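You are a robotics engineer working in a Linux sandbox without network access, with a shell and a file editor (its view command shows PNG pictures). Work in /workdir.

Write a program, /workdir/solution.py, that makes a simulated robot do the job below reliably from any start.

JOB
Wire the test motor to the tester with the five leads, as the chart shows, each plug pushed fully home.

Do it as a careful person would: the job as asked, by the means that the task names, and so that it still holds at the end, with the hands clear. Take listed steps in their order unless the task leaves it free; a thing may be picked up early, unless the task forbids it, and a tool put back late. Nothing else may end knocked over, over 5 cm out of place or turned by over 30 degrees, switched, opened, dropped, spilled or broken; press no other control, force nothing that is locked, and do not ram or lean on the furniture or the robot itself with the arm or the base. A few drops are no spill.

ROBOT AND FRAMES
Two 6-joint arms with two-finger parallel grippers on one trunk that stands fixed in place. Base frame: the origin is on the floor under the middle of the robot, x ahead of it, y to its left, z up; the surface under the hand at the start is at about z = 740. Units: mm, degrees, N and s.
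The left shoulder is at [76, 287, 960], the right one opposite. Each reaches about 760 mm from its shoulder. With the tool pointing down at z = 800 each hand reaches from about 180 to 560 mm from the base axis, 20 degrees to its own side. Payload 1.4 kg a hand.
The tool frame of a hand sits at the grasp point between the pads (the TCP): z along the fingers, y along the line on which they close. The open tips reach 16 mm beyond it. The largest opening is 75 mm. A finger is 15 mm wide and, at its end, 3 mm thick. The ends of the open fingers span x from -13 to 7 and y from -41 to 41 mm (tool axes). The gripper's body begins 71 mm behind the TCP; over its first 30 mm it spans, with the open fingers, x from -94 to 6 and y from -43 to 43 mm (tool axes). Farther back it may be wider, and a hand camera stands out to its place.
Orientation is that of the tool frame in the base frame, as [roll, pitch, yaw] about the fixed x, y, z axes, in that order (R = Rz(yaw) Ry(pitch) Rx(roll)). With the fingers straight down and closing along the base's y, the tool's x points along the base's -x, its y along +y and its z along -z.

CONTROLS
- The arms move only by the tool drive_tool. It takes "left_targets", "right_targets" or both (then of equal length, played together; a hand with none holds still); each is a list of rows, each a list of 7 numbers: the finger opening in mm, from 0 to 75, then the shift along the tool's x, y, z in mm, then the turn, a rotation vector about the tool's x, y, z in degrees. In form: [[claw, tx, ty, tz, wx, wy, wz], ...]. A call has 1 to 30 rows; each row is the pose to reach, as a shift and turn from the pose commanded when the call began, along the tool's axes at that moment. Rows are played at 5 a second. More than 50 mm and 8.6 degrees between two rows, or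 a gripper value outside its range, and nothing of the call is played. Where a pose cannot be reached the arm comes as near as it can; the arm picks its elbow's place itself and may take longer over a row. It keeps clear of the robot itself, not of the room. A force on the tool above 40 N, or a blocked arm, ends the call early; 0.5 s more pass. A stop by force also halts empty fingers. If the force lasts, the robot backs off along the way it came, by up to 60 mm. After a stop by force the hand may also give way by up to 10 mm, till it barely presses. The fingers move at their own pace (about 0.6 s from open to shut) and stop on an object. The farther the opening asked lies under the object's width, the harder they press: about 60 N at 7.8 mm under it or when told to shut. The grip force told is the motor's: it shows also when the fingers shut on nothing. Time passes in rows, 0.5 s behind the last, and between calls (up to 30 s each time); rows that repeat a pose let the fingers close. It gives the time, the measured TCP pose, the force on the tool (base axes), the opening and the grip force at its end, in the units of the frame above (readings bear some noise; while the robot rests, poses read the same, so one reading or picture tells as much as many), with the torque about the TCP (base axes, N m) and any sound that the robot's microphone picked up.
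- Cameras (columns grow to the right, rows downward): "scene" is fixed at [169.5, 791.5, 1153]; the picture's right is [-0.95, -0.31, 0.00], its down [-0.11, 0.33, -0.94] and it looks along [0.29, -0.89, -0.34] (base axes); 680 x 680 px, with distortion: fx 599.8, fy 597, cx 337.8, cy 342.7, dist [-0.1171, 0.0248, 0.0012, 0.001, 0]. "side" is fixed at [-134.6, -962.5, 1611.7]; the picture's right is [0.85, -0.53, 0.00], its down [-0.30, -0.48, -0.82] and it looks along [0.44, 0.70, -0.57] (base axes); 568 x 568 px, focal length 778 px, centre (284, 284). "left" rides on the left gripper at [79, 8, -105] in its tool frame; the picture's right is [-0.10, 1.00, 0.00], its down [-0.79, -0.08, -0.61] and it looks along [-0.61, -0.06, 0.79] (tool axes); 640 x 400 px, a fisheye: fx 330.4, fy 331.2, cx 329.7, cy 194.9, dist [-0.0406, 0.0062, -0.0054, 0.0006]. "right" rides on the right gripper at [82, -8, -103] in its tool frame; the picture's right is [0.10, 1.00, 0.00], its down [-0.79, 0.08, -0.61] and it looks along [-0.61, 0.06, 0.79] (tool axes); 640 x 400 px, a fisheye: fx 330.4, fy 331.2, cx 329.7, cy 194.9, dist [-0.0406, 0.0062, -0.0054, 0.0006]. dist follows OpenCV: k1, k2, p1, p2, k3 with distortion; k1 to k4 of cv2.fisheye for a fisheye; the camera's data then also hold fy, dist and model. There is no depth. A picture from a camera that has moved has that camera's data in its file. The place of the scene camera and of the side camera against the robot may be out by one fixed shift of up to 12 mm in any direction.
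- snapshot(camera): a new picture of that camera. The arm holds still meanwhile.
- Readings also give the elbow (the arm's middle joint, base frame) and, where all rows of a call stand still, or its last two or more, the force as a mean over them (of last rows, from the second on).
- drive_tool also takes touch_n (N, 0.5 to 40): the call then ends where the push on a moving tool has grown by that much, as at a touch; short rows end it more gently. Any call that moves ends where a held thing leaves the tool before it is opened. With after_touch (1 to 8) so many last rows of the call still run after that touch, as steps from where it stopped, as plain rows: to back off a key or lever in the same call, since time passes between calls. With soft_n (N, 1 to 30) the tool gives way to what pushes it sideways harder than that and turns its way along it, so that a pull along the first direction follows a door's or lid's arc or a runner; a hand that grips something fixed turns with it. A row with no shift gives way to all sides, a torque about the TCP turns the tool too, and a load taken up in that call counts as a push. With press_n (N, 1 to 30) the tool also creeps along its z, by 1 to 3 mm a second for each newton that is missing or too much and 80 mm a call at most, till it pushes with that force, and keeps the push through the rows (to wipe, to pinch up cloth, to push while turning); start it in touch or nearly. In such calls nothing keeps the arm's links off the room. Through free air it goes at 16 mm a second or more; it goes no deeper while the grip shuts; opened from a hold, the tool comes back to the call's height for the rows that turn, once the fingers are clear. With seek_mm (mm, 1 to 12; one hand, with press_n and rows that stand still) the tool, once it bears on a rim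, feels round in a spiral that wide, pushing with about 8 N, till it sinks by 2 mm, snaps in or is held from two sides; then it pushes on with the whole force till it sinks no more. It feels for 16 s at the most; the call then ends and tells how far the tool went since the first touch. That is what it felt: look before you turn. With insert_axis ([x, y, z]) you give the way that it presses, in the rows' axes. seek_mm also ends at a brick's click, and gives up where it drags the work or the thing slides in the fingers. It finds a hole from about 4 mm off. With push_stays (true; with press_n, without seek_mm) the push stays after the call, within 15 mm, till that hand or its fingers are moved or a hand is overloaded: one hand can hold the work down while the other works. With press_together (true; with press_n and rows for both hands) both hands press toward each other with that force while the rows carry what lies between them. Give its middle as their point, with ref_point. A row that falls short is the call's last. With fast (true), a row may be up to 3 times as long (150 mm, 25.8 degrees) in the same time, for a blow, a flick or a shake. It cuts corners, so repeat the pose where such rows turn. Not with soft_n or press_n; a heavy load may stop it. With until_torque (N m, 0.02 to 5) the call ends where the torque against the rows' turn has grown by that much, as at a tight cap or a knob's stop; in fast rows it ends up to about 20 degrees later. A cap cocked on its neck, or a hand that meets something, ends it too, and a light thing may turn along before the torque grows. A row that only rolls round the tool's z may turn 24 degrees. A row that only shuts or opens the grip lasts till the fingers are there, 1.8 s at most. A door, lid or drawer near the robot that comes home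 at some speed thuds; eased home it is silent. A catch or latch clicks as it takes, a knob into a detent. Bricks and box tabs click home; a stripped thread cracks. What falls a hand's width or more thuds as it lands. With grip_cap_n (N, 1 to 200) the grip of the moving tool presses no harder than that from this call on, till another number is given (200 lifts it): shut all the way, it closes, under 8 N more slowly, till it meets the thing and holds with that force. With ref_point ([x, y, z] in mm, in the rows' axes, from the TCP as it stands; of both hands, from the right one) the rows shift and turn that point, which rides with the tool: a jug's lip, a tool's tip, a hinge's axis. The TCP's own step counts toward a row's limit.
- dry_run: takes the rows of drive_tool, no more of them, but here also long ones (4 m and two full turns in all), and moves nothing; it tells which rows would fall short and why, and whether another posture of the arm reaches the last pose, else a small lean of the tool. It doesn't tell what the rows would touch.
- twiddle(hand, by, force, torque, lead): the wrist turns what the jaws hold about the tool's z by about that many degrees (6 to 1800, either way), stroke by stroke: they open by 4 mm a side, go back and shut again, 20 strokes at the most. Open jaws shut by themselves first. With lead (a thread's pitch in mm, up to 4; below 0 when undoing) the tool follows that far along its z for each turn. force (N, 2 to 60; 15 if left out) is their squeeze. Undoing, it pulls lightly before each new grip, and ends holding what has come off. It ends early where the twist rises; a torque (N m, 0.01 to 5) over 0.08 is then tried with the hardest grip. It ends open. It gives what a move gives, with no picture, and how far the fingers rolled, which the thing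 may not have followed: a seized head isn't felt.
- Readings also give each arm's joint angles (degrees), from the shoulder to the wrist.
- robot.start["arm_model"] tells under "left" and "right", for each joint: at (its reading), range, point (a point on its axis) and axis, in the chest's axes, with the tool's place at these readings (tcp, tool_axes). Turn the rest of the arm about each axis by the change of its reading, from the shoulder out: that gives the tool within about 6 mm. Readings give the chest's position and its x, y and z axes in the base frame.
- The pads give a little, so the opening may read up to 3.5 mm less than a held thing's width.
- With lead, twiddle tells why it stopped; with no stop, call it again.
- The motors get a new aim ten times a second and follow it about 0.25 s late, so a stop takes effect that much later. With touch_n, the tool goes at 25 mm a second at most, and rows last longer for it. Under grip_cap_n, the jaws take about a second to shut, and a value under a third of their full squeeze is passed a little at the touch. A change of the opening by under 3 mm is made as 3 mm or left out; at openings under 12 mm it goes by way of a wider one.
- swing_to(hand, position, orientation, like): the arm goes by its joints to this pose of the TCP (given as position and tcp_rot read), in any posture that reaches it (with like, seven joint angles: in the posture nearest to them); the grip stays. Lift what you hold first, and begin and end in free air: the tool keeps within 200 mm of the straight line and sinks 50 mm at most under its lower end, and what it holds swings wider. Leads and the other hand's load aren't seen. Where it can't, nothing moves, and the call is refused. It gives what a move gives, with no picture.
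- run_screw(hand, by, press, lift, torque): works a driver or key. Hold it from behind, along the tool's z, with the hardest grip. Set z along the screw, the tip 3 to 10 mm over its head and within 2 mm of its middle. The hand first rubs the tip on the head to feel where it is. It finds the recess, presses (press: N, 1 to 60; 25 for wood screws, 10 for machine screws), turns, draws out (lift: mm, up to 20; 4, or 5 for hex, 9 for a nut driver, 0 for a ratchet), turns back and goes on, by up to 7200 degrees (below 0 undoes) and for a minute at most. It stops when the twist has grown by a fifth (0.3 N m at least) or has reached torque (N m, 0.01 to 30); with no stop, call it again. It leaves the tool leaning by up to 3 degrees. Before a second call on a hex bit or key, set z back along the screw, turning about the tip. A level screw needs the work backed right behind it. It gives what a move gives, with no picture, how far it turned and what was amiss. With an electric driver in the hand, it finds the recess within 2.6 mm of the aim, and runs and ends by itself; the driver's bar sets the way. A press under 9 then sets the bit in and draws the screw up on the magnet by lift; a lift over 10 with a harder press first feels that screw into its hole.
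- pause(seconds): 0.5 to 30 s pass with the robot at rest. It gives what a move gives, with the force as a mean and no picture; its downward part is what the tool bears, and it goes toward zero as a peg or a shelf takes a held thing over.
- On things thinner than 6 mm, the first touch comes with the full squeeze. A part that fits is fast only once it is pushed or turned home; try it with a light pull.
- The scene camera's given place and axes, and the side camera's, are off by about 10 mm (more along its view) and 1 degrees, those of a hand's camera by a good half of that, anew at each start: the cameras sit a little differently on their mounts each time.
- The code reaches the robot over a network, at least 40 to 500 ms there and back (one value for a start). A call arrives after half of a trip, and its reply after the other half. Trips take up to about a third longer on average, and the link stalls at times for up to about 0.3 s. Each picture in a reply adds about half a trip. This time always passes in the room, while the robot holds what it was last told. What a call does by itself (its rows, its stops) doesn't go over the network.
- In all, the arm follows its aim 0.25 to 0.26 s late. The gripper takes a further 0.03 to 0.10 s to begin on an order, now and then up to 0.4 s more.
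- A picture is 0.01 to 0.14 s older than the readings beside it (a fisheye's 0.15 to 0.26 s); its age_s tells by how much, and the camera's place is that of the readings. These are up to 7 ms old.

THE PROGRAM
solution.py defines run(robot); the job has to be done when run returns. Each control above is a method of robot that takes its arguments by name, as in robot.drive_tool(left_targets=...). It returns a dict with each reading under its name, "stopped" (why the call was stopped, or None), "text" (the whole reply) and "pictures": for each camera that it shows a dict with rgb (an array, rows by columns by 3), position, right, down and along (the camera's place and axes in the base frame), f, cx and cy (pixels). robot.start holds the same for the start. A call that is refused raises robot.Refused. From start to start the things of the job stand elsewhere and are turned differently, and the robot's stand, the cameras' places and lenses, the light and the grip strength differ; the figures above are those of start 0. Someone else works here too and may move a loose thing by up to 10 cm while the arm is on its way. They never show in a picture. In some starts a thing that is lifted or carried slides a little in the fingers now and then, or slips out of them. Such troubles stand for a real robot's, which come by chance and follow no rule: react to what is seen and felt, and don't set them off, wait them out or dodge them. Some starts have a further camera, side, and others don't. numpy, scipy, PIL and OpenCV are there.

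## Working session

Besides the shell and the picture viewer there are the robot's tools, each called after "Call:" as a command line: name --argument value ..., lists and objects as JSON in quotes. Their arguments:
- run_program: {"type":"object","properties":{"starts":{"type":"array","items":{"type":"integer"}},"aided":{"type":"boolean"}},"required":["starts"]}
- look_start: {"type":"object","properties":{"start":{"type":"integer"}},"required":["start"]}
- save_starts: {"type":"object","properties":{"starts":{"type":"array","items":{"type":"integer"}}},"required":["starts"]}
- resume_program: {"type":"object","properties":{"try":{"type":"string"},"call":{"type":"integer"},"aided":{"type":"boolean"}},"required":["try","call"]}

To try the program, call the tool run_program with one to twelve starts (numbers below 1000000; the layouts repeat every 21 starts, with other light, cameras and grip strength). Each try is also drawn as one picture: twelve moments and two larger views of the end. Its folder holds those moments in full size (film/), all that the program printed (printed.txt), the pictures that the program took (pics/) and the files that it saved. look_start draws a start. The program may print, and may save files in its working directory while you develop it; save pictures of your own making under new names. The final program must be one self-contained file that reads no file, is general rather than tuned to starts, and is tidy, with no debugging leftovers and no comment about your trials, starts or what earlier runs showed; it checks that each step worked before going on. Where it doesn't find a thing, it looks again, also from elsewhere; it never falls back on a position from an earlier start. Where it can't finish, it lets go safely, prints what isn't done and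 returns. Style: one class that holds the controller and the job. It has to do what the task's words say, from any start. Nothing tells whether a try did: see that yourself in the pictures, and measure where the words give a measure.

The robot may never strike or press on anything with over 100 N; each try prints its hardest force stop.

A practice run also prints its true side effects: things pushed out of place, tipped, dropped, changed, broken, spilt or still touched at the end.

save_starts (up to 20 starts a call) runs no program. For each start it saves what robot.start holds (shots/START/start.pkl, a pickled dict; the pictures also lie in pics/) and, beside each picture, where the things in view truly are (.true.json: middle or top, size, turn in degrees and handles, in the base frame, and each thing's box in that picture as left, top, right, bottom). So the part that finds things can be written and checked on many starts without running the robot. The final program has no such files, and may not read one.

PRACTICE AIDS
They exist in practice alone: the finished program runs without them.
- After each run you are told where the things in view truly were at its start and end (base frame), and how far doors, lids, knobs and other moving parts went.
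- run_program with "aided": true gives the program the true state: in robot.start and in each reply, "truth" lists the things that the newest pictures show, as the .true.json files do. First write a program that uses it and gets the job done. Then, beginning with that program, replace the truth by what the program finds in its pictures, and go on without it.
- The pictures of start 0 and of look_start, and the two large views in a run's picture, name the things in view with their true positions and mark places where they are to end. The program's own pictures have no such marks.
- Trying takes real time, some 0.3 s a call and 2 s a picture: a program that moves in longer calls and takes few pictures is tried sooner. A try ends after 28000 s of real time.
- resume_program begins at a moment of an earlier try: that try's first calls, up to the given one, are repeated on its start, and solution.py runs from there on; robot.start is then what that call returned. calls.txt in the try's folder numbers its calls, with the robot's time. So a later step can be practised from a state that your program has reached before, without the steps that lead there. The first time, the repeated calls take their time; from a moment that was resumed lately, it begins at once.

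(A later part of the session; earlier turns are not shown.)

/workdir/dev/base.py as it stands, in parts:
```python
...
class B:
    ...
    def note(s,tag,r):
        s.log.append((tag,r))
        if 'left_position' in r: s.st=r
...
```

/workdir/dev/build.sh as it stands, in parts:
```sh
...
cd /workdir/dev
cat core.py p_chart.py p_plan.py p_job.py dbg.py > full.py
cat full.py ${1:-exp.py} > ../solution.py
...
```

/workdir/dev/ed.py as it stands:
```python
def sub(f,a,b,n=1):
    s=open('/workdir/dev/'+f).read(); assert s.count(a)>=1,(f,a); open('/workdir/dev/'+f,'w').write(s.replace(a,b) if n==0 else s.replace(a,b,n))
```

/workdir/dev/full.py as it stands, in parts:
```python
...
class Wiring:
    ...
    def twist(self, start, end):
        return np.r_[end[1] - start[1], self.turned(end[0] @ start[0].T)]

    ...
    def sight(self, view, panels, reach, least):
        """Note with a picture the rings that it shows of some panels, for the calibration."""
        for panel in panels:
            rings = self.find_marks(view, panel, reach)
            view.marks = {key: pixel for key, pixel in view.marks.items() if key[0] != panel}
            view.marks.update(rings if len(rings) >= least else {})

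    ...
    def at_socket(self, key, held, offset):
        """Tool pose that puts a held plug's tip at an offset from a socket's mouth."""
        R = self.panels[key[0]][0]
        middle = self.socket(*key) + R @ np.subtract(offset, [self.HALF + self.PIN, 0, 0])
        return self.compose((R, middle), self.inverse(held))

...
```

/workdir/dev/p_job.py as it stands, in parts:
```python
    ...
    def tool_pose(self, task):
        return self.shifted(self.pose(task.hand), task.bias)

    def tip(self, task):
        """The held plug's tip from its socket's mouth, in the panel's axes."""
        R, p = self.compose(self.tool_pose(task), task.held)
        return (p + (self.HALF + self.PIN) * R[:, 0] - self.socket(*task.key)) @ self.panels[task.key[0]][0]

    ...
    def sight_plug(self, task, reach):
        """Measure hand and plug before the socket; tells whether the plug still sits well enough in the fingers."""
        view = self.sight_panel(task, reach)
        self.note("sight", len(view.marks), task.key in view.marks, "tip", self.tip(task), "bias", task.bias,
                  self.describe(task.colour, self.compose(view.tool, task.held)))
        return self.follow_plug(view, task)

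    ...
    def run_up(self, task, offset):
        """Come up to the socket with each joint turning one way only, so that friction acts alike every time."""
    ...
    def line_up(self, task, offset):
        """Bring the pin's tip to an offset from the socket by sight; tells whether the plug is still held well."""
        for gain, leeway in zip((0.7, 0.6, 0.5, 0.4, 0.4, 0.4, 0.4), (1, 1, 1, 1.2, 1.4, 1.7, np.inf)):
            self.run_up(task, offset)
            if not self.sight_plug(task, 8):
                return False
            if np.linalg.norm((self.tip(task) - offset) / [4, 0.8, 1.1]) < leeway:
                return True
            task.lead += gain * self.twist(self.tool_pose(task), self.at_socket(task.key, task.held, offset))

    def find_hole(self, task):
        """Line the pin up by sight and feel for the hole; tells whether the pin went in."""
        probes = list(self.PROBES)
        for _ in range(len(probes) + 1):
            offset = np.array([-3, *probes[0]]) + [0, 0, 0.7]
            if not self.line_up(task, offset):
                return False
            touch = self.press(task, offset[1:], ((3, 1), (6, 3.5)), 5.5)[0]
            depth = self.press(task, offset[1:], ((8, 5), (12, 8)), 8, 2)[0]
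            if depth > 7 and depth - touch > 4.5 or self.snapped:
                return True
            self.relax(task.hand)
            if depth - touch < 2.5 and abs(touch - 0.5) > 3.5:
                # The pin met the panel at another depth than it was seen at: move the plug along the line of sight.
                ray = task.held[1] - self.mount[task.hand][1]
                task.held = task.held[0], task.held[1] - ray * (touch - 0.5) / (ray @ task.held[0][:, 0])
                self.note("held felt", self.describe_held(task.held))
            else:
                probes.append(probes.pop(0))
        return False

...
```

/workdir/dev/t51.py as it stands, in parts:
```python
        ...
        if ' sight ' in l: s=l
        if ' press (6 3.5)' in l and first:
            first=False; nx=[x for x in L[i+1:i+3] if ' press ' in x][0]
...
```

```bash
cd /workdir/dev; cat zoom.py; ls /workdir/runs/040_start152/pics | sed -n 1,40p | tr '\n' ' '; ls /workdir/runs/040_start152/film
```

```text
from off import *
import os
# zoom.py RUN cols zoom w h cx cy n...   (crop of the picture turned upright; n = my call number)
def files(run):
    d=sorted(glob.glob('/workdir/runs/%s*'%run))[-1]
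    log=pickle.load(open(d+'/log.pkl','rb'))
    fs=sorted([f for f in glob.glob(d+'/pics/*.png') if int(os.path.basename(f).split('_')[0])>0],key=lambda f:int(os.path.basename(f).split('_')[0]))
    ns=[e[0] for e in log if e[1]=='snapshot']
    return dict(zip(ns,fs[-len(ns):] if len(fs)>len(ns) else fs))
if __name__=='__main__':
    F=files(sys.argv[1]); cols=int(sys.argv[2]); z=float(sys.argv[3]); W,H,cx,cy=map(int,sys.argv[4:8]); ims=[]; L=[]
    for n in sys.argv[8:]:
        n=str(min(F,key=lambda k:abs(k-int(n)))); f=F[int(n)]; im=cv2.imread(f)[::-1,::-1]
        off=(-8 if 'left' in f else 28)
        im=(255*(im/255.)**.75).astype(np.uint8); ims.append(crop(im,cx+off,cy,W,H,z)); L.append('#'+n+os.path.basename(f)[3:-4])
    mont(ims,'/workdir/view/a.png',cols,1,L)
000_left.json 000_left.png 000_right.json 000_right.png 000_scene.json 000_scene.png 000_side.json 000_side.png 002_left.json 002_left.png 005_right.json 005_right.png 007_left.json 007_left.png 009_right.json 009_right.png 012_left.json 012_left.png 014_right.json 014_right.png 017_left.json 017_left.png 019_right.json 019_right.png 022_left.json 022_left.png 024_right.json 024_right.png 027_left.json 027_left.png 029_left.json 029_left.png 032_left.json 032_left.png 034_right.json 034_right.png 037_left.json 037_left.png 039_right.json 039_right.png 00_0s.png
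01_77s.png
02_170s.png
03_332s.png
04_652s.png
05_897s.png
06_1106s.png
07_1518s.png
08_2084s.png
09_2565s.png
10_2995s.png
11_3496s.png
```

```bash
cd /workdir/dev; python3 zoom.py 040_start152 3 0.8 640 400 320 200 127 129 134 144 149 155 163 165 166
```

```text
(no output)
```

View /workdir/view/a.png

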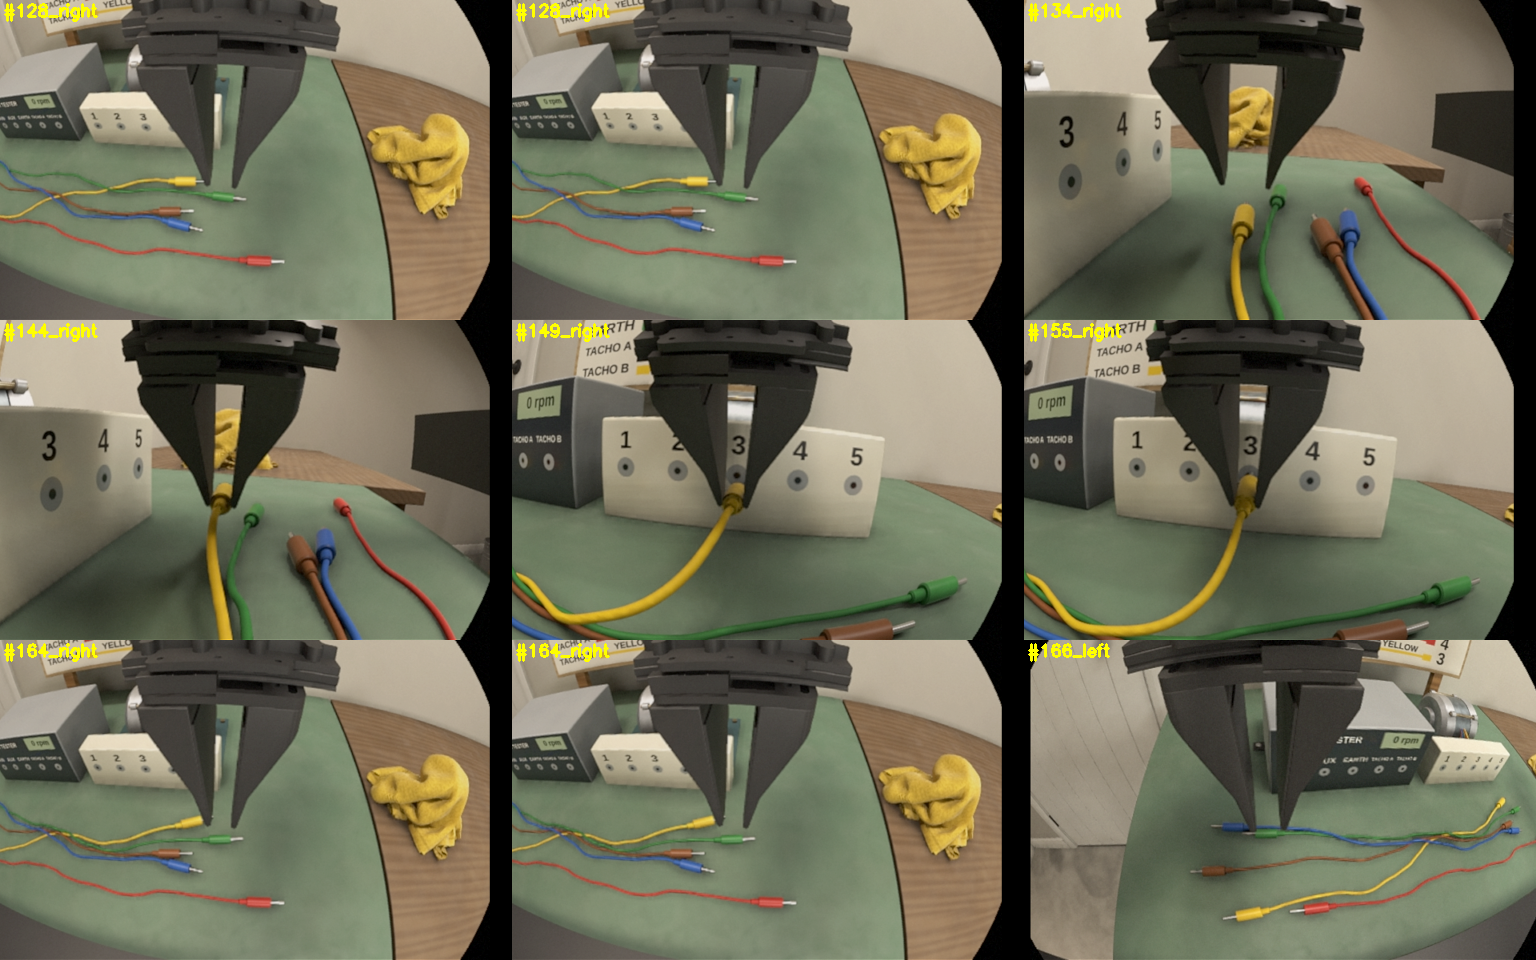

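```bash
cd /workdir/dev; python3 zoom.py 040_start152 3 0.7 640 400 320 200 118 323 331 816 833 847 855 883 899 1303 1332 1336
```

```text
(no output)
```

View /workdir/view/a.png

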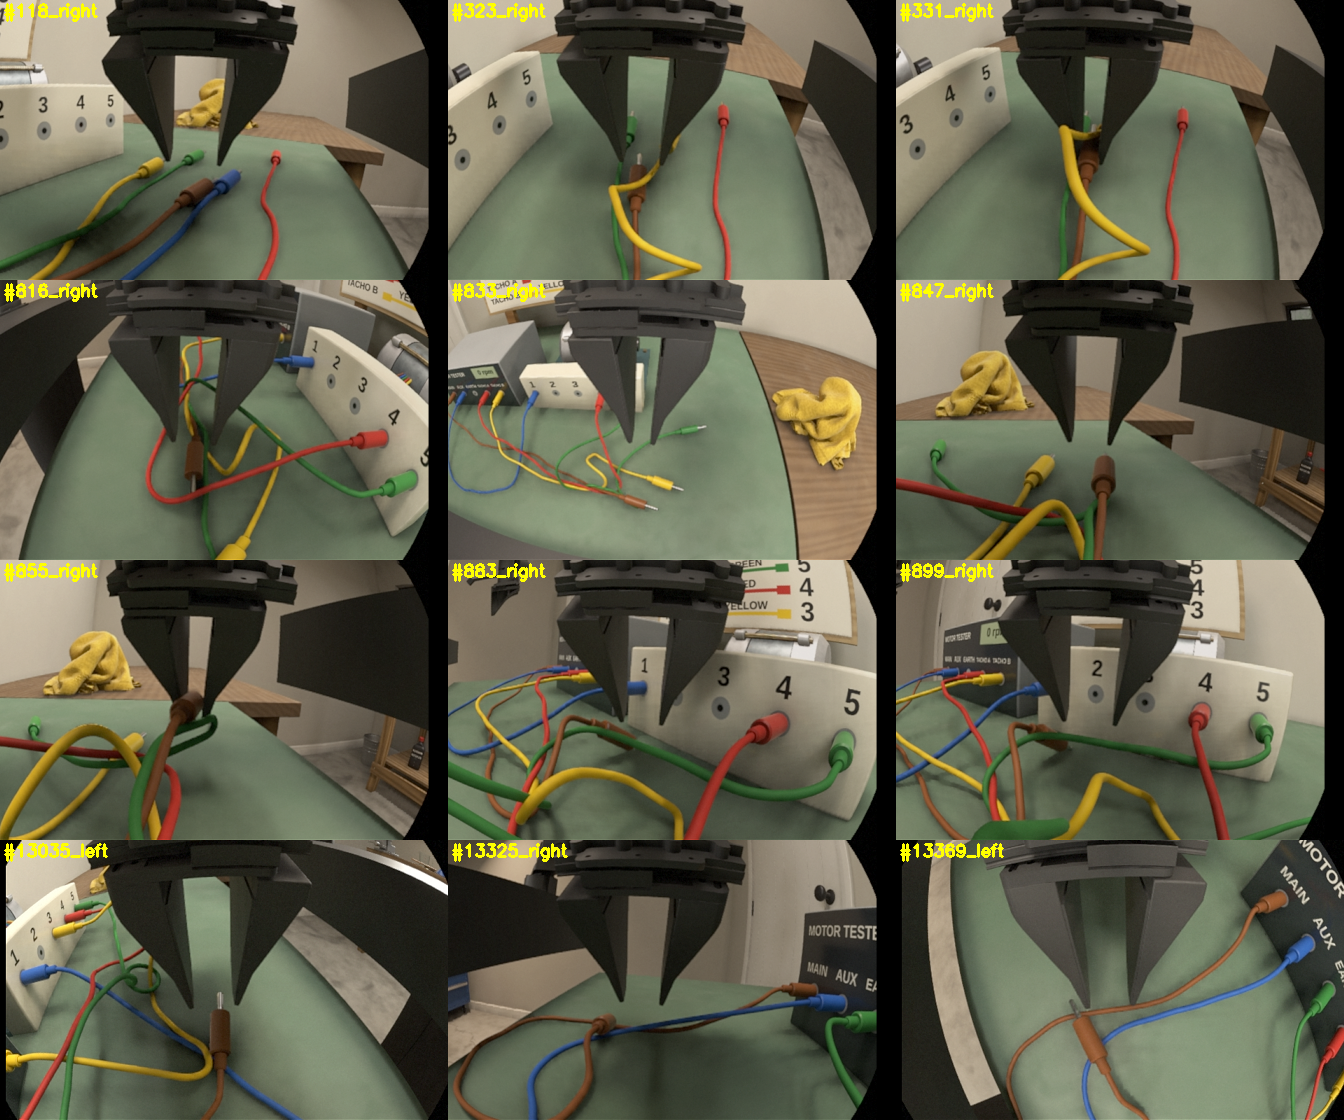

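```bash
cd /workdir/dev; cat > outc.py <<'E'
import sys,glob,re
from collections import Counter,defaultdict
def attempts(d):
    cur=None
    for l in open(d+'/notes.txt'):
        t=l.split()
        if t[1] in('PLAN','MARK','TUG'):
            if cur: yield cur
            cur=[l] if t[1]=='PLAN' else None
        elif cur: cur.append(l)
    if cur: yield cur
def kind(a):
    s=''.join(a); direct=' None ' in a[0]
    g=re.search(r' gap ([-0-9.]+)',s)
    sp=re.search(r' spot ([-0-9.]+) ([-0-9.]+)',s)
    if not sp: return 'nospot'
    if float(sp[1])<.42 or float(sp[2])<.35: return 'phantom'
    if ' down ' not in s and ' STOP' not in s and not g: return 'replan'
    if not g: return 'nodown'
    gap=float(g[1]); endw=' 1.0 44' in a[0]
    if not (26<gap<42 if endw else 9<gap<13): return 'gap'
    if 'SNAGGED' in s: return 'snag'
    if not direct: return 'shift'+('-STOP' if 'force at' in s else '')
    if ' sight ' not in s: return 'badhold'
    seats=re.findall(r' seat .*? (\d+) (\d+) ([-0-9.]+) ([-0-9.]+) ',s)
    if any(float(x[2])>.47 and float(x[3])<1.9 for x in seats): return 'ok'
    if seats: return 'notseated'
    if re.search(r'press \(\([-0-9.]+\) 24',s): return 'falsein'
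    if ' held ' in [l for l in a if ' sight ' in l or ' held ' in l or ' press ' in l][-1]: return 'slid'
    return 'nohole'
if __name__=='__main__':
    C=Counter(); F=Counter(); L=defaultdict(list)
    for r in sys.argv[1].split(','):
        for d in sorted(glob.glob('/workdir/runs/%s_*'%r)):
            seen=set()
            for a in attempts(d):
                k=kind(a); C[k]+=1; key=' '.join(a[0].split()[2:5])
                if k not in('ok','shift','replan') and key not in seen:
                    seen.add(key); F[k]+=1; L[k].append((d.split('/')[-1],a))
    print('all',C.most_common()); print('first',F.most_common())
    for k in sys.argv[2:]:
        print('==',k)
        for d,a in L[k]: print(d[:3]+d[9:],re.sub(r'\.0\b','',a[0].strip())[:75],'|',' | '.join(re.sub(r'\.0\b','',l.strip().split(' ',1)[1])[:60] for l in a[1:] if re.search(' (gap|held|spot) ',l))[:int(sys.argv[0] and 230)])
E
python3 outc.py 033,037,040
```

```text
all [('ok', 334), ('shift', 146), ('replan', 45), ('falsein', 30), ('slid', 28), ('gap', 14), ('nodown', 11), ('snag', 9), ('nohole', 6), ('phantom', 5), ('badhold', 3), ('notseated', 2)]
first [('falsein', 23), ('slid', 19), ('gap', 7), ('nodown', 5), ('snag', 5), ('badhold', 3), ('nohole', 2), ('phantom', 1)]
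```

```bash
cd /workdir/dev; cat > t54.py <<'E'
from outc import *
for r in ('033','037','040'):
  for d in sorted(glob.glob('/workdir/runs/%s_*'%r)):
    for a in attempts(d):
        if kind(a)==sys.argv[1]:
            P=[re.sub(r'\.0\b','',re.search(r'tip (\[.*?\])',l)[1])+('S' if 'SNAP' in l else '') for l in a if ' press ' in l]
            S=[l for l in a if ' sight ' in l]; m=re.search(r'\((\d+) (-?\d+) (\d+) y.*T\((\d+) (-?\d+) (\d+) t(\d+)',S[-1]) if S else None
            print(d.split('/')[-1].replace('start',''),' '.join(a[0].split()[:6]).replace('PLAN ',''),len(P),' '.join(P[-3:]),m and [int(m[i+3])-int(m[i]) for i in(1,2,3)],m and m[7],[l.split()[0] for l in a if ' seat ' in l][:1])
E
python3 t54.py falsein | cut -c1-170
```

```text
033_47 #111 yellow (motor 2) right 7 [ 1.7 -0.5 -2. ] [ 8.5 -1. -1.4] [ 6.7 0.3 -3.1] [8, -3, 1] 94 []
033_48 #288 blue (motor 0) left 3 [0.6 0.7 1.2] [13.8 2.5 0.3] [17.5 1. -0.4]S [8, 4, 0] 90 ['#322']
033_49 #67 brown (motor 1) left 3 [ 6.5 0.5 -0. ] [15.1 0.4 0.3] [23. -3.6 7.2]S [-4, 12, 0] 90 ['#101']
033_49 #381 red (tester 3) right 3 [ 6.1 -1.2 -0.2] [14.4 -2.3 0.4] [17.9 -0.8 -0.2]S [-7, 12, 0] 91 ['#409']
033_56 #238 blue (tester 1) right 3 [ 3. -0.4 0.5] [15.2 -1.2 0.1] [19.3 -0.9 -0.9]S [-11, 2, 0] 91 ['#261']
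033_58 #217 blue (tester 1) right 3 [ 5.2 -1.5 -0.2] [14.2 -2.4 0.2] [17.8 -1.6 -0.1]S [-6, 4, 0] 91 ['#241']
033_60 #210 green (tester 2) right 3 [ 5.4 -0.6 0.4] [13.9 -1.8 0.7] [17.4 -0.5 0.3]S [0, -4, 0] 90 ['#245']
033_60 #382 blue (motor 0) left 3 [ 6.9 -0.6 -0.5] [14.4 0.5 0.1] [19.5 -0.6 0.8]S [-5, -3, 0] 92 ['#424']
033_61 #58 yellow (motor 2) left 3 [6.1 1.3 0.4] [14.8 2.9 1. ] [18.3 0.8 0.2]S [9, -1, 0] 90 ['#82']
033_61 #306 green (tester 2) right 3 [ 7.3 -1.2 -0.2] [15.2 -2.9 0.3] [19.1 -1.1 -0.5]S [10, -1, 0] 91 ['#338']
037_111 #297 blue (motor 0) left 5 [ 1.3 -0.4 -0.2] [8. 1.1 0.1] [ 5.4 -0.6 -0.1] [12, 4, -1] 93 []
037_111 #381 blue (motor 0) left 13 [ 5. -0.9 -0.7] [12.7 0.8 -0.5] [16.9 -0.5 -0.3]S [8, 4, 0] 92 ['#472']
037_113 #108 brown (motor 1) left 3 [6. 1. 0.] [14.5 2.3 0.5] [18.1 0.9 -0.6]S [-3, -4, 0] 90 ['#132']
037_131 #351 green (motor 4) right 5 [ 5.2 1.1 -1.7] [12. 0.5 -0.4] [ 6.6 0.2 -2. ] [8, -5, 0] 93 []
037_132 #376 blue (motor 0) left 3 [ 4.7 1.2 -0.9] [12.7 2.3 0.1] [16.1 1. -0.9]S [8, 0, 1] 90 ['#412']
037_132 #445 green (tester 2) right 3 [ 6.9 -1.3 -0.4] [15.4 -2.7 0. ] [18.8 -0.9 -0.6]S [3, 0, 0] 91 ['#472']
037_140 #249 blue (tester 1) right 3 [ 6.3 -0.2 0.2] [13.9 -1. 0.4] [17.9 -0.7 1.1]S [-9, 3, 0] 92 ['#279']
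037_142 #238 blue (tester 1) right 3 [ 5. -0.3 -0.1] [13.3 -1.8 0.3] [17.6 -0.5 0.3]S [-6, 3, 0] 91 ['#270']
037_144 #191 green (tester 2) right 3 [ 6. 0.3 -0.4] [14.2 -0.7 -0. ] [17.7 0.1 -0.6]S [-1, -4, 1] 90 ['#225']
037_144 #264 blue (motor 0) left 3 [ 3.8 1.4 -0.1] [11.2 2.5 0.7] [14.3 0.8 -0.3]S [0, -3, 0] 91 ['#291']
040_148 #368 blue (tester 1) right 3 [ 6.5 0.1 -0.3] [14.5 -1.5 0.1] [18.4 -0.2 -0.4]S [5, -7, 0] 91 ['#394']
040_152 #166 yellow (motor 2) right 3 [2.8 0.2 0.2] [ 8. -0.6 -1.5] [ 3.1 0.3 -3.6] [8, -4, 0] 90 []
040_152 #1399 brown (motor 1) right 5 [ 1.7 0.3 -0.2] [ 7.7 -0.8 0.8] [ 4.2 0.9 -0.2] [13, -5, -1] 93 []
040_153 #304 blue (motor 0) left 3 [4.3 1. 1.4] [13. 2.5 1.8] [16.3 1.1 1. ]S [7, 2, -1] 89 ['#335']
040_155 #153 brown (motor 1) left 5 [ 5.8 1.1 -0.3] [13.9 2.4 -0.1] [17.5 1.1 -1. ]S [-2, -4, 0] 91 ['#186']
040_161 #780 blue (tester 1) right 3 [ 6.5 -0.5 0.1] [14.8 -1.3 0.3] [18.2 -0.5 -0.5]S [-11, 4, 0] 90 ['#809']
040_163 #252 blue (tester 1) right 4 [12. -0.8 -0.1] [15.7 0.1 -0.4]S [17. -2. 0.4]S [-7, 1, 0] 92 ['#284']
040_165 #239 green (tester 2) right 5 [ 7.4 -0.6 -0.7] [15.8 -1.7 0.2] [19.2 -0.8 -1. ]S [-3, -3, 1] 90 ['#284']
040_165 #320 blue (motor 0) left 3 [ 7.1 -0.2 -0.4] [15.1 1. -0. ] [19.3 -0.2 -0.3]S [-4, -2, 0] 92 ['#355']
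040_174 #233 blue (motor 0) left 3 [6.1 1. 0.7] [14.4 2.5 0.7] [17.5 0.9 0. ]S [7, 4, 0] 91 ['#266']
```

```bash
cd /workdir/dev; grep -h "^#284 seat\|^#266 seat" /workdir/runs/040_start16[35]/notes.txt /workdir/runs/040_start174/notes.txt; sed -i "s/seats=re.findall(.*/seats=re.findall(r' seat \\\\(\\\\w+ \\\\d\\\\) \\\\w+ (\\\\S+) (\\\\d+) ([-0-9.]+) ([-0-9.]+) ',s)/" outc.py; python3 outc.py 033,037,040; python3 t54.py slid | cut -c1-170
```

```text
#284 seat (tester 1) blue 41.0 6 0.68 0.9 (526 78 785 y-0 p0.0) T(519 80 785 t90)
#284 seat (tester 2) green 41.0 8 0.69 0.4 (519 88 785 y1 p0.0) T(519 85 785 t90)
#266 seat (motor 0) blue 41.0 7 0.73 -0.9 (512 -100 785 y-0 p0.0) T(519 -97 785 t90)
all [('ok', 360), ('shift', 146), ('replan', 45), ('slid', 28), ('gap', 14), ('nodown', 11), ('snag', 9), ('falsein', 5), ('nohole', 5), ('phantom', 5), ('badhold', 3), ('notseated', 2)]
first [('slid', 19), ('gap', 7), ('nodown', 5), ('snag', 5), ('falsein', 3), ('badhold', 3), ('nohole', 1), ('phantom', 1)]
033_43 #89 red (motor 3) right 8 [ 6.3 0. -2. ] [ 3.4 0.2 -3.1] [ 6.6 -0.2 -1.9] [5, -3, 0] 96 []
033_43 #262 yellow (tester 4) left 2 [-5.9 2.5 -4.6] [ -3.5 4.5 -12.2] [4, -3, 4] 104 []
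033_43 #441 brown (tester 0) left 4 [8.5 0.6 1. ] [ 4.7 0.3 -0.4] [ 6.1 1. -0.1] [17, -3, 0] 99 []
033_45 #480 red (tester 3) right 0  [10, 4, 0] 97 []
033_52 #40 brown (motor 1) right 0  [20, 5, 1] 101 []
033_52 #77 brown (motor 1) right 2 [-0.9 0.4 -1.8] [ 0.6 -0.5 -3.9] [21, 6, 0] 102 []
033_52 #253 brown (motor 1) right 0  [22, 6, -1] 97 []
033_60 #150 green (tester 2) left 8 [ 4.7 1.7 -0.4] [3.1 2.6 0.5] [ 5.3 3.1 -1.3] [-4, -3, 4] 103 []
037_128 #302 red (motor 3) right 12 [ 0.7 -1. -6.1] [ 3.2 0.8 -6.7] [ 5.2 1. -6.5] [-14, -7, 3] 102 []
037_128 #488 red (motor 3) right 6 [ 3.5 0.2 -5.4] [-2.2 -0. -4.1] [ 0. 0.1 -7. ] [-12, -7, 5] 110 []
037_131 #305 brown (motor 1) right 0  [5, -6, 2] 80 []
037_131 #563 red (motor 3) right 12 [ 1.3 -2.2 -6. ] [ 0.9 0.6 -4.1] [ 2.7 -0.4 -6. ] [8, -6, 2] 99 []
037_132 #82 yellow (motor 2) right 0  [21, -3, -2] 100 []
037_132 #150 yellow (motor 2) right 2 [-12.2 -2.6 -16.9] [-25.1 -2.7 -31.3] [5, 0, 7] 115 []
037_136 #40 brown (motor 1) right 2 [-4.1 -2.2 -7.8] [ -1. -3.2 -13. ] [17, 6, 4] 115 []
037_137 #387 yellow (motor 2) right 10 [ 6.3 0.3 -1.7] [-3.4 -0.6 -0.3] [-1.4 -0.6 -4. ] [14, 10, 2] 100 []
040_149 #193 brown (motor 1) right 2 [9.4 1.1 1.6] [13.2 0.7 2.5] [-7, -2, -4] 84 []
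040_149 #408 green (motor 4) right 0  [-8, -5, 4] 91 []
040_152 #130 yellow (motor 2) right 0  [18, -4, 1] 102 []
040_152 #405 yellow (motor 2) right 0  [2, -5, 2] 78 []
040_152 #465 green (motor 4) right 6 [ 3.5 0.3 -3.9] [ 0.5 0.1 -0.2] [ 2.3 -0.1 -1.4] [8, -5, 3] 101 []
040_152 #666 red (motor 3) right 6 [ 6.6 0.1 -3.6] [ 0.1 -0.9 -2.1] [ 2.6 -1.8 -5.1] [7, -5, 4] 107 []
040_152 #1142 yellow (motor 2) right 6 [ 6.8 -1.6 -2.9] [ 0.1 -1.7 1. ] [ 2.9 -2.2 -3.3] [7, -5, 2] 107 []
040_158 #437 blue (motor 0) right 0  [16, 9, -2] 100 []
040_161 #1643 red (tester 3) right 2 [ 4.3 -0.9 0.1] [ 6.1 -2.2 -2.8] [-10, 4, 2] 98 []
040_161 #1686 red (tester 3) right 14 [ 2.7 -3. 0.2] [ 4.1 -0.9 -6.6] [ 6. -1.6 -6.2] [-6, 4, 2] 100 []
040_165 #194 green (tester 2) left 4 [ 4.6 1.8 -5.1] [ 3.8 0.5 -0.6] [ 6.3 1.3 -3.8] [-5, -2, 5] 110 []
040_174 #120 yellow (motor 2) right 0  [16, 3, 0] 101 []
```

```bash
cd /workdir/dev; cat > t55.py <<'E'
from outc import *
import numpy as np
X=defaultdict(list)
for r in ('033','037','040'):
  for d in sorted(glob.glob('/workdir/runs/%s_*'%r)):
    for a in attempts(d):
        k=kind(a); S=[]
        for l in a:
            if ' press ' in l: break
            if ' sight ' in l: S.append([float(v) for v in re.search(r'tip \[(.*?)\]',l)[1].split()])
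        if len(S)>1:
            X[k=='ok'].append(S[1][0])
            if min(s[0] for s in S[1:])<-6: print(d.split('/')[-1].replace('start',''),' '.join(a[0].split()[:6]).replace('PLAN ',''),k,[s[0] for s in S[1:]],[s[2] for s in S[1:]],[l.split('felt')[1].strip()[:18] for l in a if 'felt' in l][:1])
for k,v in X.items(): print(k,len(v),np.percentile(v,[0,1,5,25,50,75,95,100]).round(1))
E
python3 t55.py | cut -c1-190
```

```text
033_43 #262 yellow (tester 4) left slid [-5.9, -6.3, -6.1, -6.2, -6.0, -6.5, -7.7] [-1.1, -1.4, -1.0, -1.0, -0.7, -1.6, -1.6] ['[18.5 -0.3 2.8] [-']
033_43 #441 brown (tester 0) left slid [-8.4, -6.5, -4.8, -4.7] [0.9, -0.1, -8.6, 0.2] ['[6. 0.2 5. ] [-1.1']
033_43 #492 brown (tester 0) left ok [-6.7, -3.4, -2.2, -3.9, -2.7] [-0.7, -0.4, -0.4, -0.2, -0.4] []
033_45 #480 red (tester 3) right slid [-11.1, -11.2, -11.4, -11.3] [-1.6, -7.8, -7.0, -5.6] []
033_47 #190 red (tester 3) right ok [-5.7, -7.2, -7.2, -7.1, -7.1, -7.1, -7.1] [0.1, -3.4, -2.6, -2.2, -2.5, -2.0, -2.1] ['[15. 0.8 3.3] [ 0.']
033_47 #295 blue (tester 1) right ok [-6.2] [0.9] []
033_49 #351 brown (tester 0) left ok [-6.7, -1.0, -3.0, -2.4] [-0.0, -1.2, 1.9, 1.0] []
033_52 #40 brown (motor 1) right slid [-7.7, -7.8, -7.6, -7.1] [-2.0, -5.2, -3.8, -4.7] []
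033_52 #77 brown (motor 1) right slid [-7.5, -6.7, -3.6, -7.4, -3.7, -7.5, -3.6] [-1.3, -2.3, -1.9, -4.0, -1.8, -3.3, -1.4] []
033_52 #253 brown (motor 1) right slid [-9.7, -8.0, -9.1] [-4.0, -2.5, -7.4] []
033_52 #452 yellow (tester 4) right ok [-6.4, -0.5, -0.8, -3.5, -5.0] [-0.1, -0.1, 1.3, 1.5, 0.9] []
033_53 #172 yellow (tester 4) right ok [-7.1, -0.7, 0.9, -3.8, -2.1, -5.7] [-0.1, -1.1, 1.6, -0.5, 2.4, 0.0] []
033_53 #317 green (motor 4) right ok [-8.0, 1.0, -3.7] [-2.0, 0.5, 1.5] []
033_53 #440 blue (motor 0) right ok [-7.1, -1.6] [-2.3, -0.1] []
033_58 #157 brown (tester 0) left ok [-6.2, -0.5] [-0.7, -0.1] []
033_60 #382 blue (motor 0) left ok [-4.4, -4.0, 1.1, -6.2, -0.9, -5.1, 0.6] [2.8, -0.1, 0.9, 0.2, 2.2, -1.3, 1.1] []
033_61 #28 brown (motor 1) left ok [-6.1, -0.7, -2.0] [0.0, 1.0, 0.1] []
033_65 #444 green (motor 4) right ok [-6.6, -0.4, -3.5] [-0.7, 0.5, 1.3] []
033_65 #513 blue (motor 0) right ok [-6.6, -2.3, -1.5, 1.2, -3.5, -6.4] [-1.4, 0.3, 2.0, 1.8, -1.2, 1.5] []
037_111 #297 blue (motor 0) left falsein [-5.0, -2.3, 3.5, -10.8, 2.1, -9.4, 2.7] [3.1, -1.4, -1.2, 4.1, -0.7, 2.2, -1.3] ['[ 2.7 -0.2 6.1] [-']
037_111 #381 blue (motor 0) left ok [-3.0, -2.1, -2.4, -1.1, -7.7, 3.1, -9.9] [2.4, -0.4, 1.3, -1.0, 2.3, -1.4, 3.4] ['[ 9.9 -0.6 5.1] [-']
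037_113 #210 brown (tester 0) left ok [-7.2, -1.0, -2.5] [-0.5, -0.6, 0.6] []
037_128 #252 yellow (tester 4) right ok [-0.2, -7.1, -0.8, -7.3, -4.2, 2.7, -7.2] [-0.2, -0.4, 1.1, 1.0, -0.8, -0.2, 1.3] []
037_128 #547 green (motor 4) right ok [-9.5, 3.5, -3.0] [-0.8, 0.2, 0.5] []
037_128 #626 blue (motor 0) right ok [-1.4, -7.9, 4.6, -12.0, -4.2] [-1.7, 1.9, -1.8, 1.3, 1.8] []
037_129 #208 red (tester 3) right ok [-8.0, -3.5] [-2.0, 0.8] ['[10.4 0.5 1.9] [ 0']
037_131 #215 blue (motor 0) left ok [-11.5, -5.7, -1.3, 0.1, -1.1, -3.0] [0.9, 0.9, 0.6, 2.9, 2.0, 1.3] []
037_131 #436 green (tester 2) right ok [-10.5, -10.5, -3.5, -4.1, -3.6] [-3.6, -3.9, 1.3, 2.9, 1.4] []
037_132 #82 yellow (motor 2) right slid [-14.3, -14.3, -14.3, -14.3, -14.4, -14.2] [-7.0, -10.3, -9.5, -10.2, -9.8, -12.4] []
037_132 #150 yellow (motor 2) right slid [-13.8, -13.8, -13.7, -13.7, -13.7, -13.7, -13.7] [-7.3, -9.2, -9.4, -9.1, -9.3, -9.3, -11.5] ['[18.1 0. 0.4] [-0.']
037_132 #376 blue (motor 0) left ok [-7.2, -1.4, -1.4, -3.5, -1.1, -4.2] [2.7, -0.9, 1.8, -0.0, 0.9, -0.9] []
037_134 #355 brown (tester 0) left ok [-7.7, -2.2, -2.2, -3.5] [-1.7, -0.7, -0.0, 0.9] []
037_136 #40 brown (motor 1) right slid [-6.6, -6.7, -6.6, -6.8, -6.8, -6.5, -6.5] [-1.7, -3.3, -3.8, -2.9, -2.7, -3.8, -1.2] []
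037_136 #358 brown (tester 0) left ok [-8.2, -1.9, -0.8, 0.2, -2.5, -6.4] [-0.4, -1.3, -0.9, 2.8, 2.1, 0.8] []
037_142 #106 yellow (tester 4) right ok [-6.7, -4.7, -2.0, 0.4, -2.3, -4.7] [0.7, -1.5, -0.7, -0.1, 2.2, 0.3] []
037_142 #388 green (motor 4) right ok [-6.9, -2.2, -1.6, -1.0, -4.0] [-0.2, -0.3, -0.2, 0.1, 0.8] []
037_144 #154 yellow (tester 4) right ok [-7.9, 0.2, -1.2] [1.1, -0.3, 1.0] []
037_144 #264 blue (motor 0) left ok [-7.0, -1.9] [3.8, -0.2] []
040_147 #319 brown (tester 0) left ok [-7.5, -2.1, -3.2] [0.1, -1.5, 0.4] []
040_148 #446 brown (tester 0) left ok [-8.0, -2.7, -0.9, -3.2, -3.2, -3.9] [0.3, -1.4, -1.1, -0.2, 0.7, 1.9] []
040_149 #228 brown (motor 1) right ok [-4.1, -7.3, -0.8] [-0.5, -3.1, 1.5] ['[ 8.9 -2.7 7. ] [-']
040_149 #274 red (motor 3) right ok [-7.1, -1.9, -2.7] [-2.6, -0.6, 1.0] ['[ 7.1 -2.8 7. ] [-']
040_149 #488 brown (tester 0) right ok [-2.7, -7.0, -2.2] [-0.4, 1.4, -0.3] ['[ 8.8 -1.7 6. ] [ ']
040_149 #539 blue (motor 0) right ok [-8.6, 4.3, -7.5, -1.0] [-1.2, 1.6, -1.5, 0.2] ['[ 8.1 -3. 6.6] [-1']
040_152 #130 yellow (motor 2) right slid [-11.4, -11.5, -11.3, -10.3] [-5.8, -7.3, -6.6, -5.7] []
040_152 #219 yellow (tester 4) right ok [-6.1, 0.5, -1.8, -4.1] [-1.2, 0.7, 0.8, 1.1] []
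040_152 #341 green (tester 2) right ok [-10.3, -10.2, -10.2, -10.3, -10.4, -10.1, -10.2] [-1.8, -4.4, -6.0, -6.0, -4.9, -5.7, -3.5] []
040_152 #563 green (motor 4) right ok [-6.7] [0.4] []
040_152 #1582 brown (motor 1) right notseated [-11.2, -3.9, -4.5, -4.7, -4.5, -3.9, -5.0] [-1.0, 3.0, -7.2, -2.2, -2.4, -2.6, -2.5] []
040_155 #192 yellow (tester 4) right ok [-0.8, -6.3, -1.1, -8.2, 0.6] [2.1, -0.4, 0.3, -0.3, -0.1] []
040_158 #166 yellow (tester 4) right ok [-3.7, -0.9, -8.0, 1.6, -3.5] [0.1, 1.6, -1.6, 1.7, 0.6] []
040_158 #276 green (motor 4) right ok [-6.5, -1.9, -2.4, -3.6] [-0.5, -1.1, 2.3, -0.5] []
040_161 #1232 brown (motor 1) right ok [-6.8, -2.8] [-2.3, 0.6] []
040_163 #111 yellow (tester 4) right ok [-0.3, -6.7, -3.3] [-0.4, 0.7, 1.2] []
040_163 #169 brown (tester 0) left ok [-6.3, -4.4] [0.2, -0.2] ['[10. -0.5 4.6] [-1']
040_165 #320 blue (motor 0) left ok [-4.3, 2.7, -8.8, -2.7] [2.7, -1.1, 3.2, 1.0] []
040_174 #120 yellow (motor 2) right slid [-8.9, -5.7, -5.8, -8.2, -9.0] [-2.4, -4.0, -3.6, -4.0, -3.0] []
040_174 #233 blue (motor 0) left ok [-7.0, -0.6, -1.1] [1.2, -0.1, 0.9] []
040_174 #581 brown (tester 0) left ok [-7.8, 0.0, -1.5, -4.0] [-1.9, 0.8, 1.2, 1.3] []
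True 360 [-11.5  -9.   -7.   -5.   -4.3  -3.6  -2.5  -0.2]
False 36 [-14.3 -14.1 -12.   -7.6  -5.   -4.   -3.2  -3.1]
```

```bash
cd /workdir/dev; python3 - <<'E'
from ed import sub
sub('p_job.py','''        for gain, leeway in zip((0.7, 0.6, 0.5, 0.4, 0.4, 0.4, 0.4), (1, 1, 1, 1.2, 1.4, 1.7, np.inf)):
            self.run_up(task, offset)
            if not self.sight_plug(task, 8):
                return False
            if np.linalg.norm((self.tip(task) - offset) / [4, 0.8, 1.1]) < leeway:
                return True
            task.lead += gain * self.twist(self.tool_pose(task), self.at_socket(task.key, task.held, offset))
''','''        depth = 0
        for gain, leeway in zip((0.7, 0.6, 0.5, 0.4, 0.4, 0.4, 0.4), (1, 1, 1, 1.2, 1.4, 1.7, np.inf)):
            self.run_up(task, offset)
            if not self.sight_plug(task, 8):
                return False
            before, depth = depth, self.tip(task)[0]
            if np.linalg.norm((self.tip(task) - offset) / [4, 0.8, 1.1]) < leeway:
                return True
            if max(before, depth) < offset[0] - 2.3 and depth < before + 1:
                self.note_touch(task, depth)
                task.lead, depth = np.zeros(6), 0
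            else:
                task.lead += gain * self.twist(self.tool_pose(task), self.at_socket(task.key, task.held, offset))

    def note_touch(self, task, depth):
        """The pin has met the panel while it was seen at another depth: move the plug along the line of sight."""
        ray = task.held[1] - self.mount[task.hand][1]
        task.held = task.held[0], task.held[1] - ray * (depth - 0.5) / (ray @ task.held[0][:, 0])
        self.note("held felt", self.describe_held(task.held))
''')
sub('p_job.py','''                # The pin met the panel at another depth than it was seen at: move the plug along the line of sight.
                ray = task.held[1] - self.mount[task.hand][1]
                task.held = task.held[0], task.held[1] - ray * (touch - 0.5) / (ray @ task.held[0][:, 0])
                self.note("held felt", self.describe_held(task.held))
''','''                self.note_touch(task, touch)
''')
E
sed -i 's/note_touch/correct_hold/' p_job.py; cat > t56.py <<'E'
from outc import *
d='/workdir/runs/'+sys.argv[1]
for a in attempts(d):
    if ' '+sys.argv[2]+' ' not in a[0] or not any(' press ' in l for l in a): continue
    out=[];S=None
    for l in a:
        if ' sight ' in l: S=l
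        if ' press (6 ' in l:
            m=re.search(r'tip (\[.*?\]).*\((\d+) (-?\d+) (\d+) y.*T\((\d+) (-?\d+) (\d+) t(\d+)',S); out.append(m[1]+'T%s,%s,%s t%s'%(m[5],m[6],m[7],m[8]))
        if ' press (12 ' in l: out[-1]+=' ->'+re.search(r'tip (\[.*?\])',l)[1]
    H=[re.sub(r'\.0\b','',l.split('held')[1].strip()) for l in a if ' held ' in l][:1]
    print(' '.join(a[0].split()[:5]).replace('PLAN ',''),kind(a),H); [print('      ',o) for o in out[:3]]
E
python3 t56.py 040_start152 right | head -60
```

```text
#166 yellow (motor 2) falsein ['0.73 0.72 [9. 0.7 4.6] [ 0.8 -0. ]']
       [-3.8 0.3 0.2]T398,-237,785 t90 ->[ 8. -0.6 -1.5]
#219 yellow (tester 4) ok ['0.75 0.75 [10. 0.4 4.8] [-0.1 -0.1]']
       [-4.1 -0.6 1.1]T396,-56,787 t90 ->[14.9 -1.9 0.4]
#341 green (tester 2) ok ['0.53 0.58 [ 2.7 -0.4 3. ] [ 1.4 -1.2]']
       [-10.2 -4.3 -3.5]T401,30,781 t94 ->[ -3.2 -7.7 -18.7]
       [-3.8 -0.2 -0.7]T405,35,789 t121 ->[ 9.6 -2.8 -11.8]
#430 red (tester 3) ok ['0.75 0.75 [12. 0.7 4.3] [ 1.4 -0.1]']
       [-3.4 -0. 0.2]T396,-11,786 t90 ->[15.5 -1.2 0.2]
#465 green (motor 4) slid ['0.46 0.46 [12.6 0.9 4.3] [1.3 0.2]']
       [-3.6 -0.1 0. ]T401,-328,785 t89 ->[ 0.5 0.8 -4.7]
       [-5. -0.4 -1.9]T401,-328,785 t96 ->[ 3.5 0.3 -3.9]
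       [-3. 0.4 2.2]T399,-327,789 t97 ->[ 2.3 -0.1 -1.4]
#563 green (motor 4) ok ['0.61 0.61 [9.6 0.4 4.5] [2. 0.1]']
       [-6.7 0. 0.4]T398,-327,785 t89 ->[10.9 0.8 1.5]
#588 blue (tester 1) ok ['0.70 0.70 [8.6 0.3 4.8] [ 1.4 -0.1]']
       [-1.8 0.1 1.1]T399,79,786 t90 ->[15.1 -1.5 0.3]
#628 brown (tester 0) ok ['0.56 0.56 [12.4 0.5 4.4] [ 1.2 -0.4]']
       [-3.1 -0.2 0.9]T398,124,787 t91 ->[14.8 -1.9 -0.5]
#666 red (motor 3) slid ['0.72 0.74 [14.5 0.7 4.4] [1.5 0.2]']
       [-3. -0.5 0.2]T400,-283,785 t90 ->[ 0.6 -1.8 -7.9]
       [-2.7 0.1 -1.7]T400,-283,784 t94 ->[ 6.6 0.1 -3.6]
       [-2.2 -0.6 1.7]T400,-283,788 t96 ->[ 2.6 -1.8 -5.1]
#734 red (motor 3) ok ['0.72 0.74 [6.1 0.8 4.9] [0.5 0.8]']
       [-2.9 -0.1 0.5]T400,-283,785 t92 ->[12. -0.4 0.9]
#844 brown (motor 1) notseated ['0.32 0.43 [17.4 1.2 5.1] [ 0.9 -0.8]']
       [-2.4 -0.4 0.8]T361,-193,786 t90 ->[35.1 4.9 24.6]
#1081 green (tester 2) ok ['0.45 0.46 [13.6 1. 4.2] [ 1.4 -0. ]']
       [-2.3 -0.6 1.3]T398,33,786 t90 ->[ 4.1 -3.2 -0.8]
       [-1.6 0.4 -0.3]T399,34,785 t91 ->[15.3 -1.2 0.6]
#1142 yellow (motor 2) slid ['0.70 0.71 [7.7 0.7 4.5] [-0.2 0.3]']
       [-3.2 -0.2 0.5]T399,-238,785 t89 ->[ 2.5 -2.3 -4. ]
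       [-4. 0.7 -0.7]T398,-237,785 t97 ->[ 6.8 -1.6 -2.9]
       [-4.5 0. 1.8]T398,-238,787 t98 ->[ 2.9 -2.2 -3.3]
#1215 yellow (motor 2) ok ['0.65 0.66 [4.8 0.8 4.7] [-0.1 0.6]']
       [-2.3 -0.6 0.3]T401,-238,785 t94 ->[ 9.1 -1.4 -0.1]
#1399 brown (motor 1) falsein ['0.63 0.65 [ 0. -0. 7.9] [ 2. -1.1]']
       [-4.4 1. 0.3]T402,-191,784 t90 ->[-1.4 -1.3 0.2]
       [-1.8 1.3 -0.2]T405,-191,784 t93 ->[ 7.7 -0.8 0.8]
#1488 brown (motor 1) nohole ['0.50 0.59 [15.5 1.1 5. ] [ 2.8 -0.1]']
       [-2.8 -0.7 0.5]T391,-193,788 t76 ->[13.4 0.2 4.9]
       [-3.6 0.3 0.1]T402,-192,785 t76 ->[-0.7 -1.9 -7.4]
       [-3.8 0.3 -1.5]T402,-192,784 t76 ->[-0.6 -1.8 -8.7]
#1582 brown (motor 1) notseated ['0.50 0.57 [11.6 0.6 12.6] [1.8 0.4]']
       [-5. -0.7 -2.5]T401,-193,786 t102 ->[ 0. -2.5 -11.1]
       [-3.4 0.1 -0.8]T392,-192,779 t119 ->[12.5 0.4 0.7]
       [-4.1 -0.4 3. ]T392,-193,783 t124 ->[13.9 -0.6 5.1]
#1877 brown (motor 1) ok ['0.58 0.60 [17.4 1.2 4.3] [ 1.1 -0.5]']
       [-2.6 0.3 1.4]T394,-193,785 t88 ->[ 7.3 -2.6 -0.8]
       [-2.8 0. 0.5]T399,-193,784 t89 ->[ 2.2 -1.7 -1.5]
       [-3.2 -0.1 -1. ]T399,-193,783 t93 ->[11. -0.7 0.5]
```

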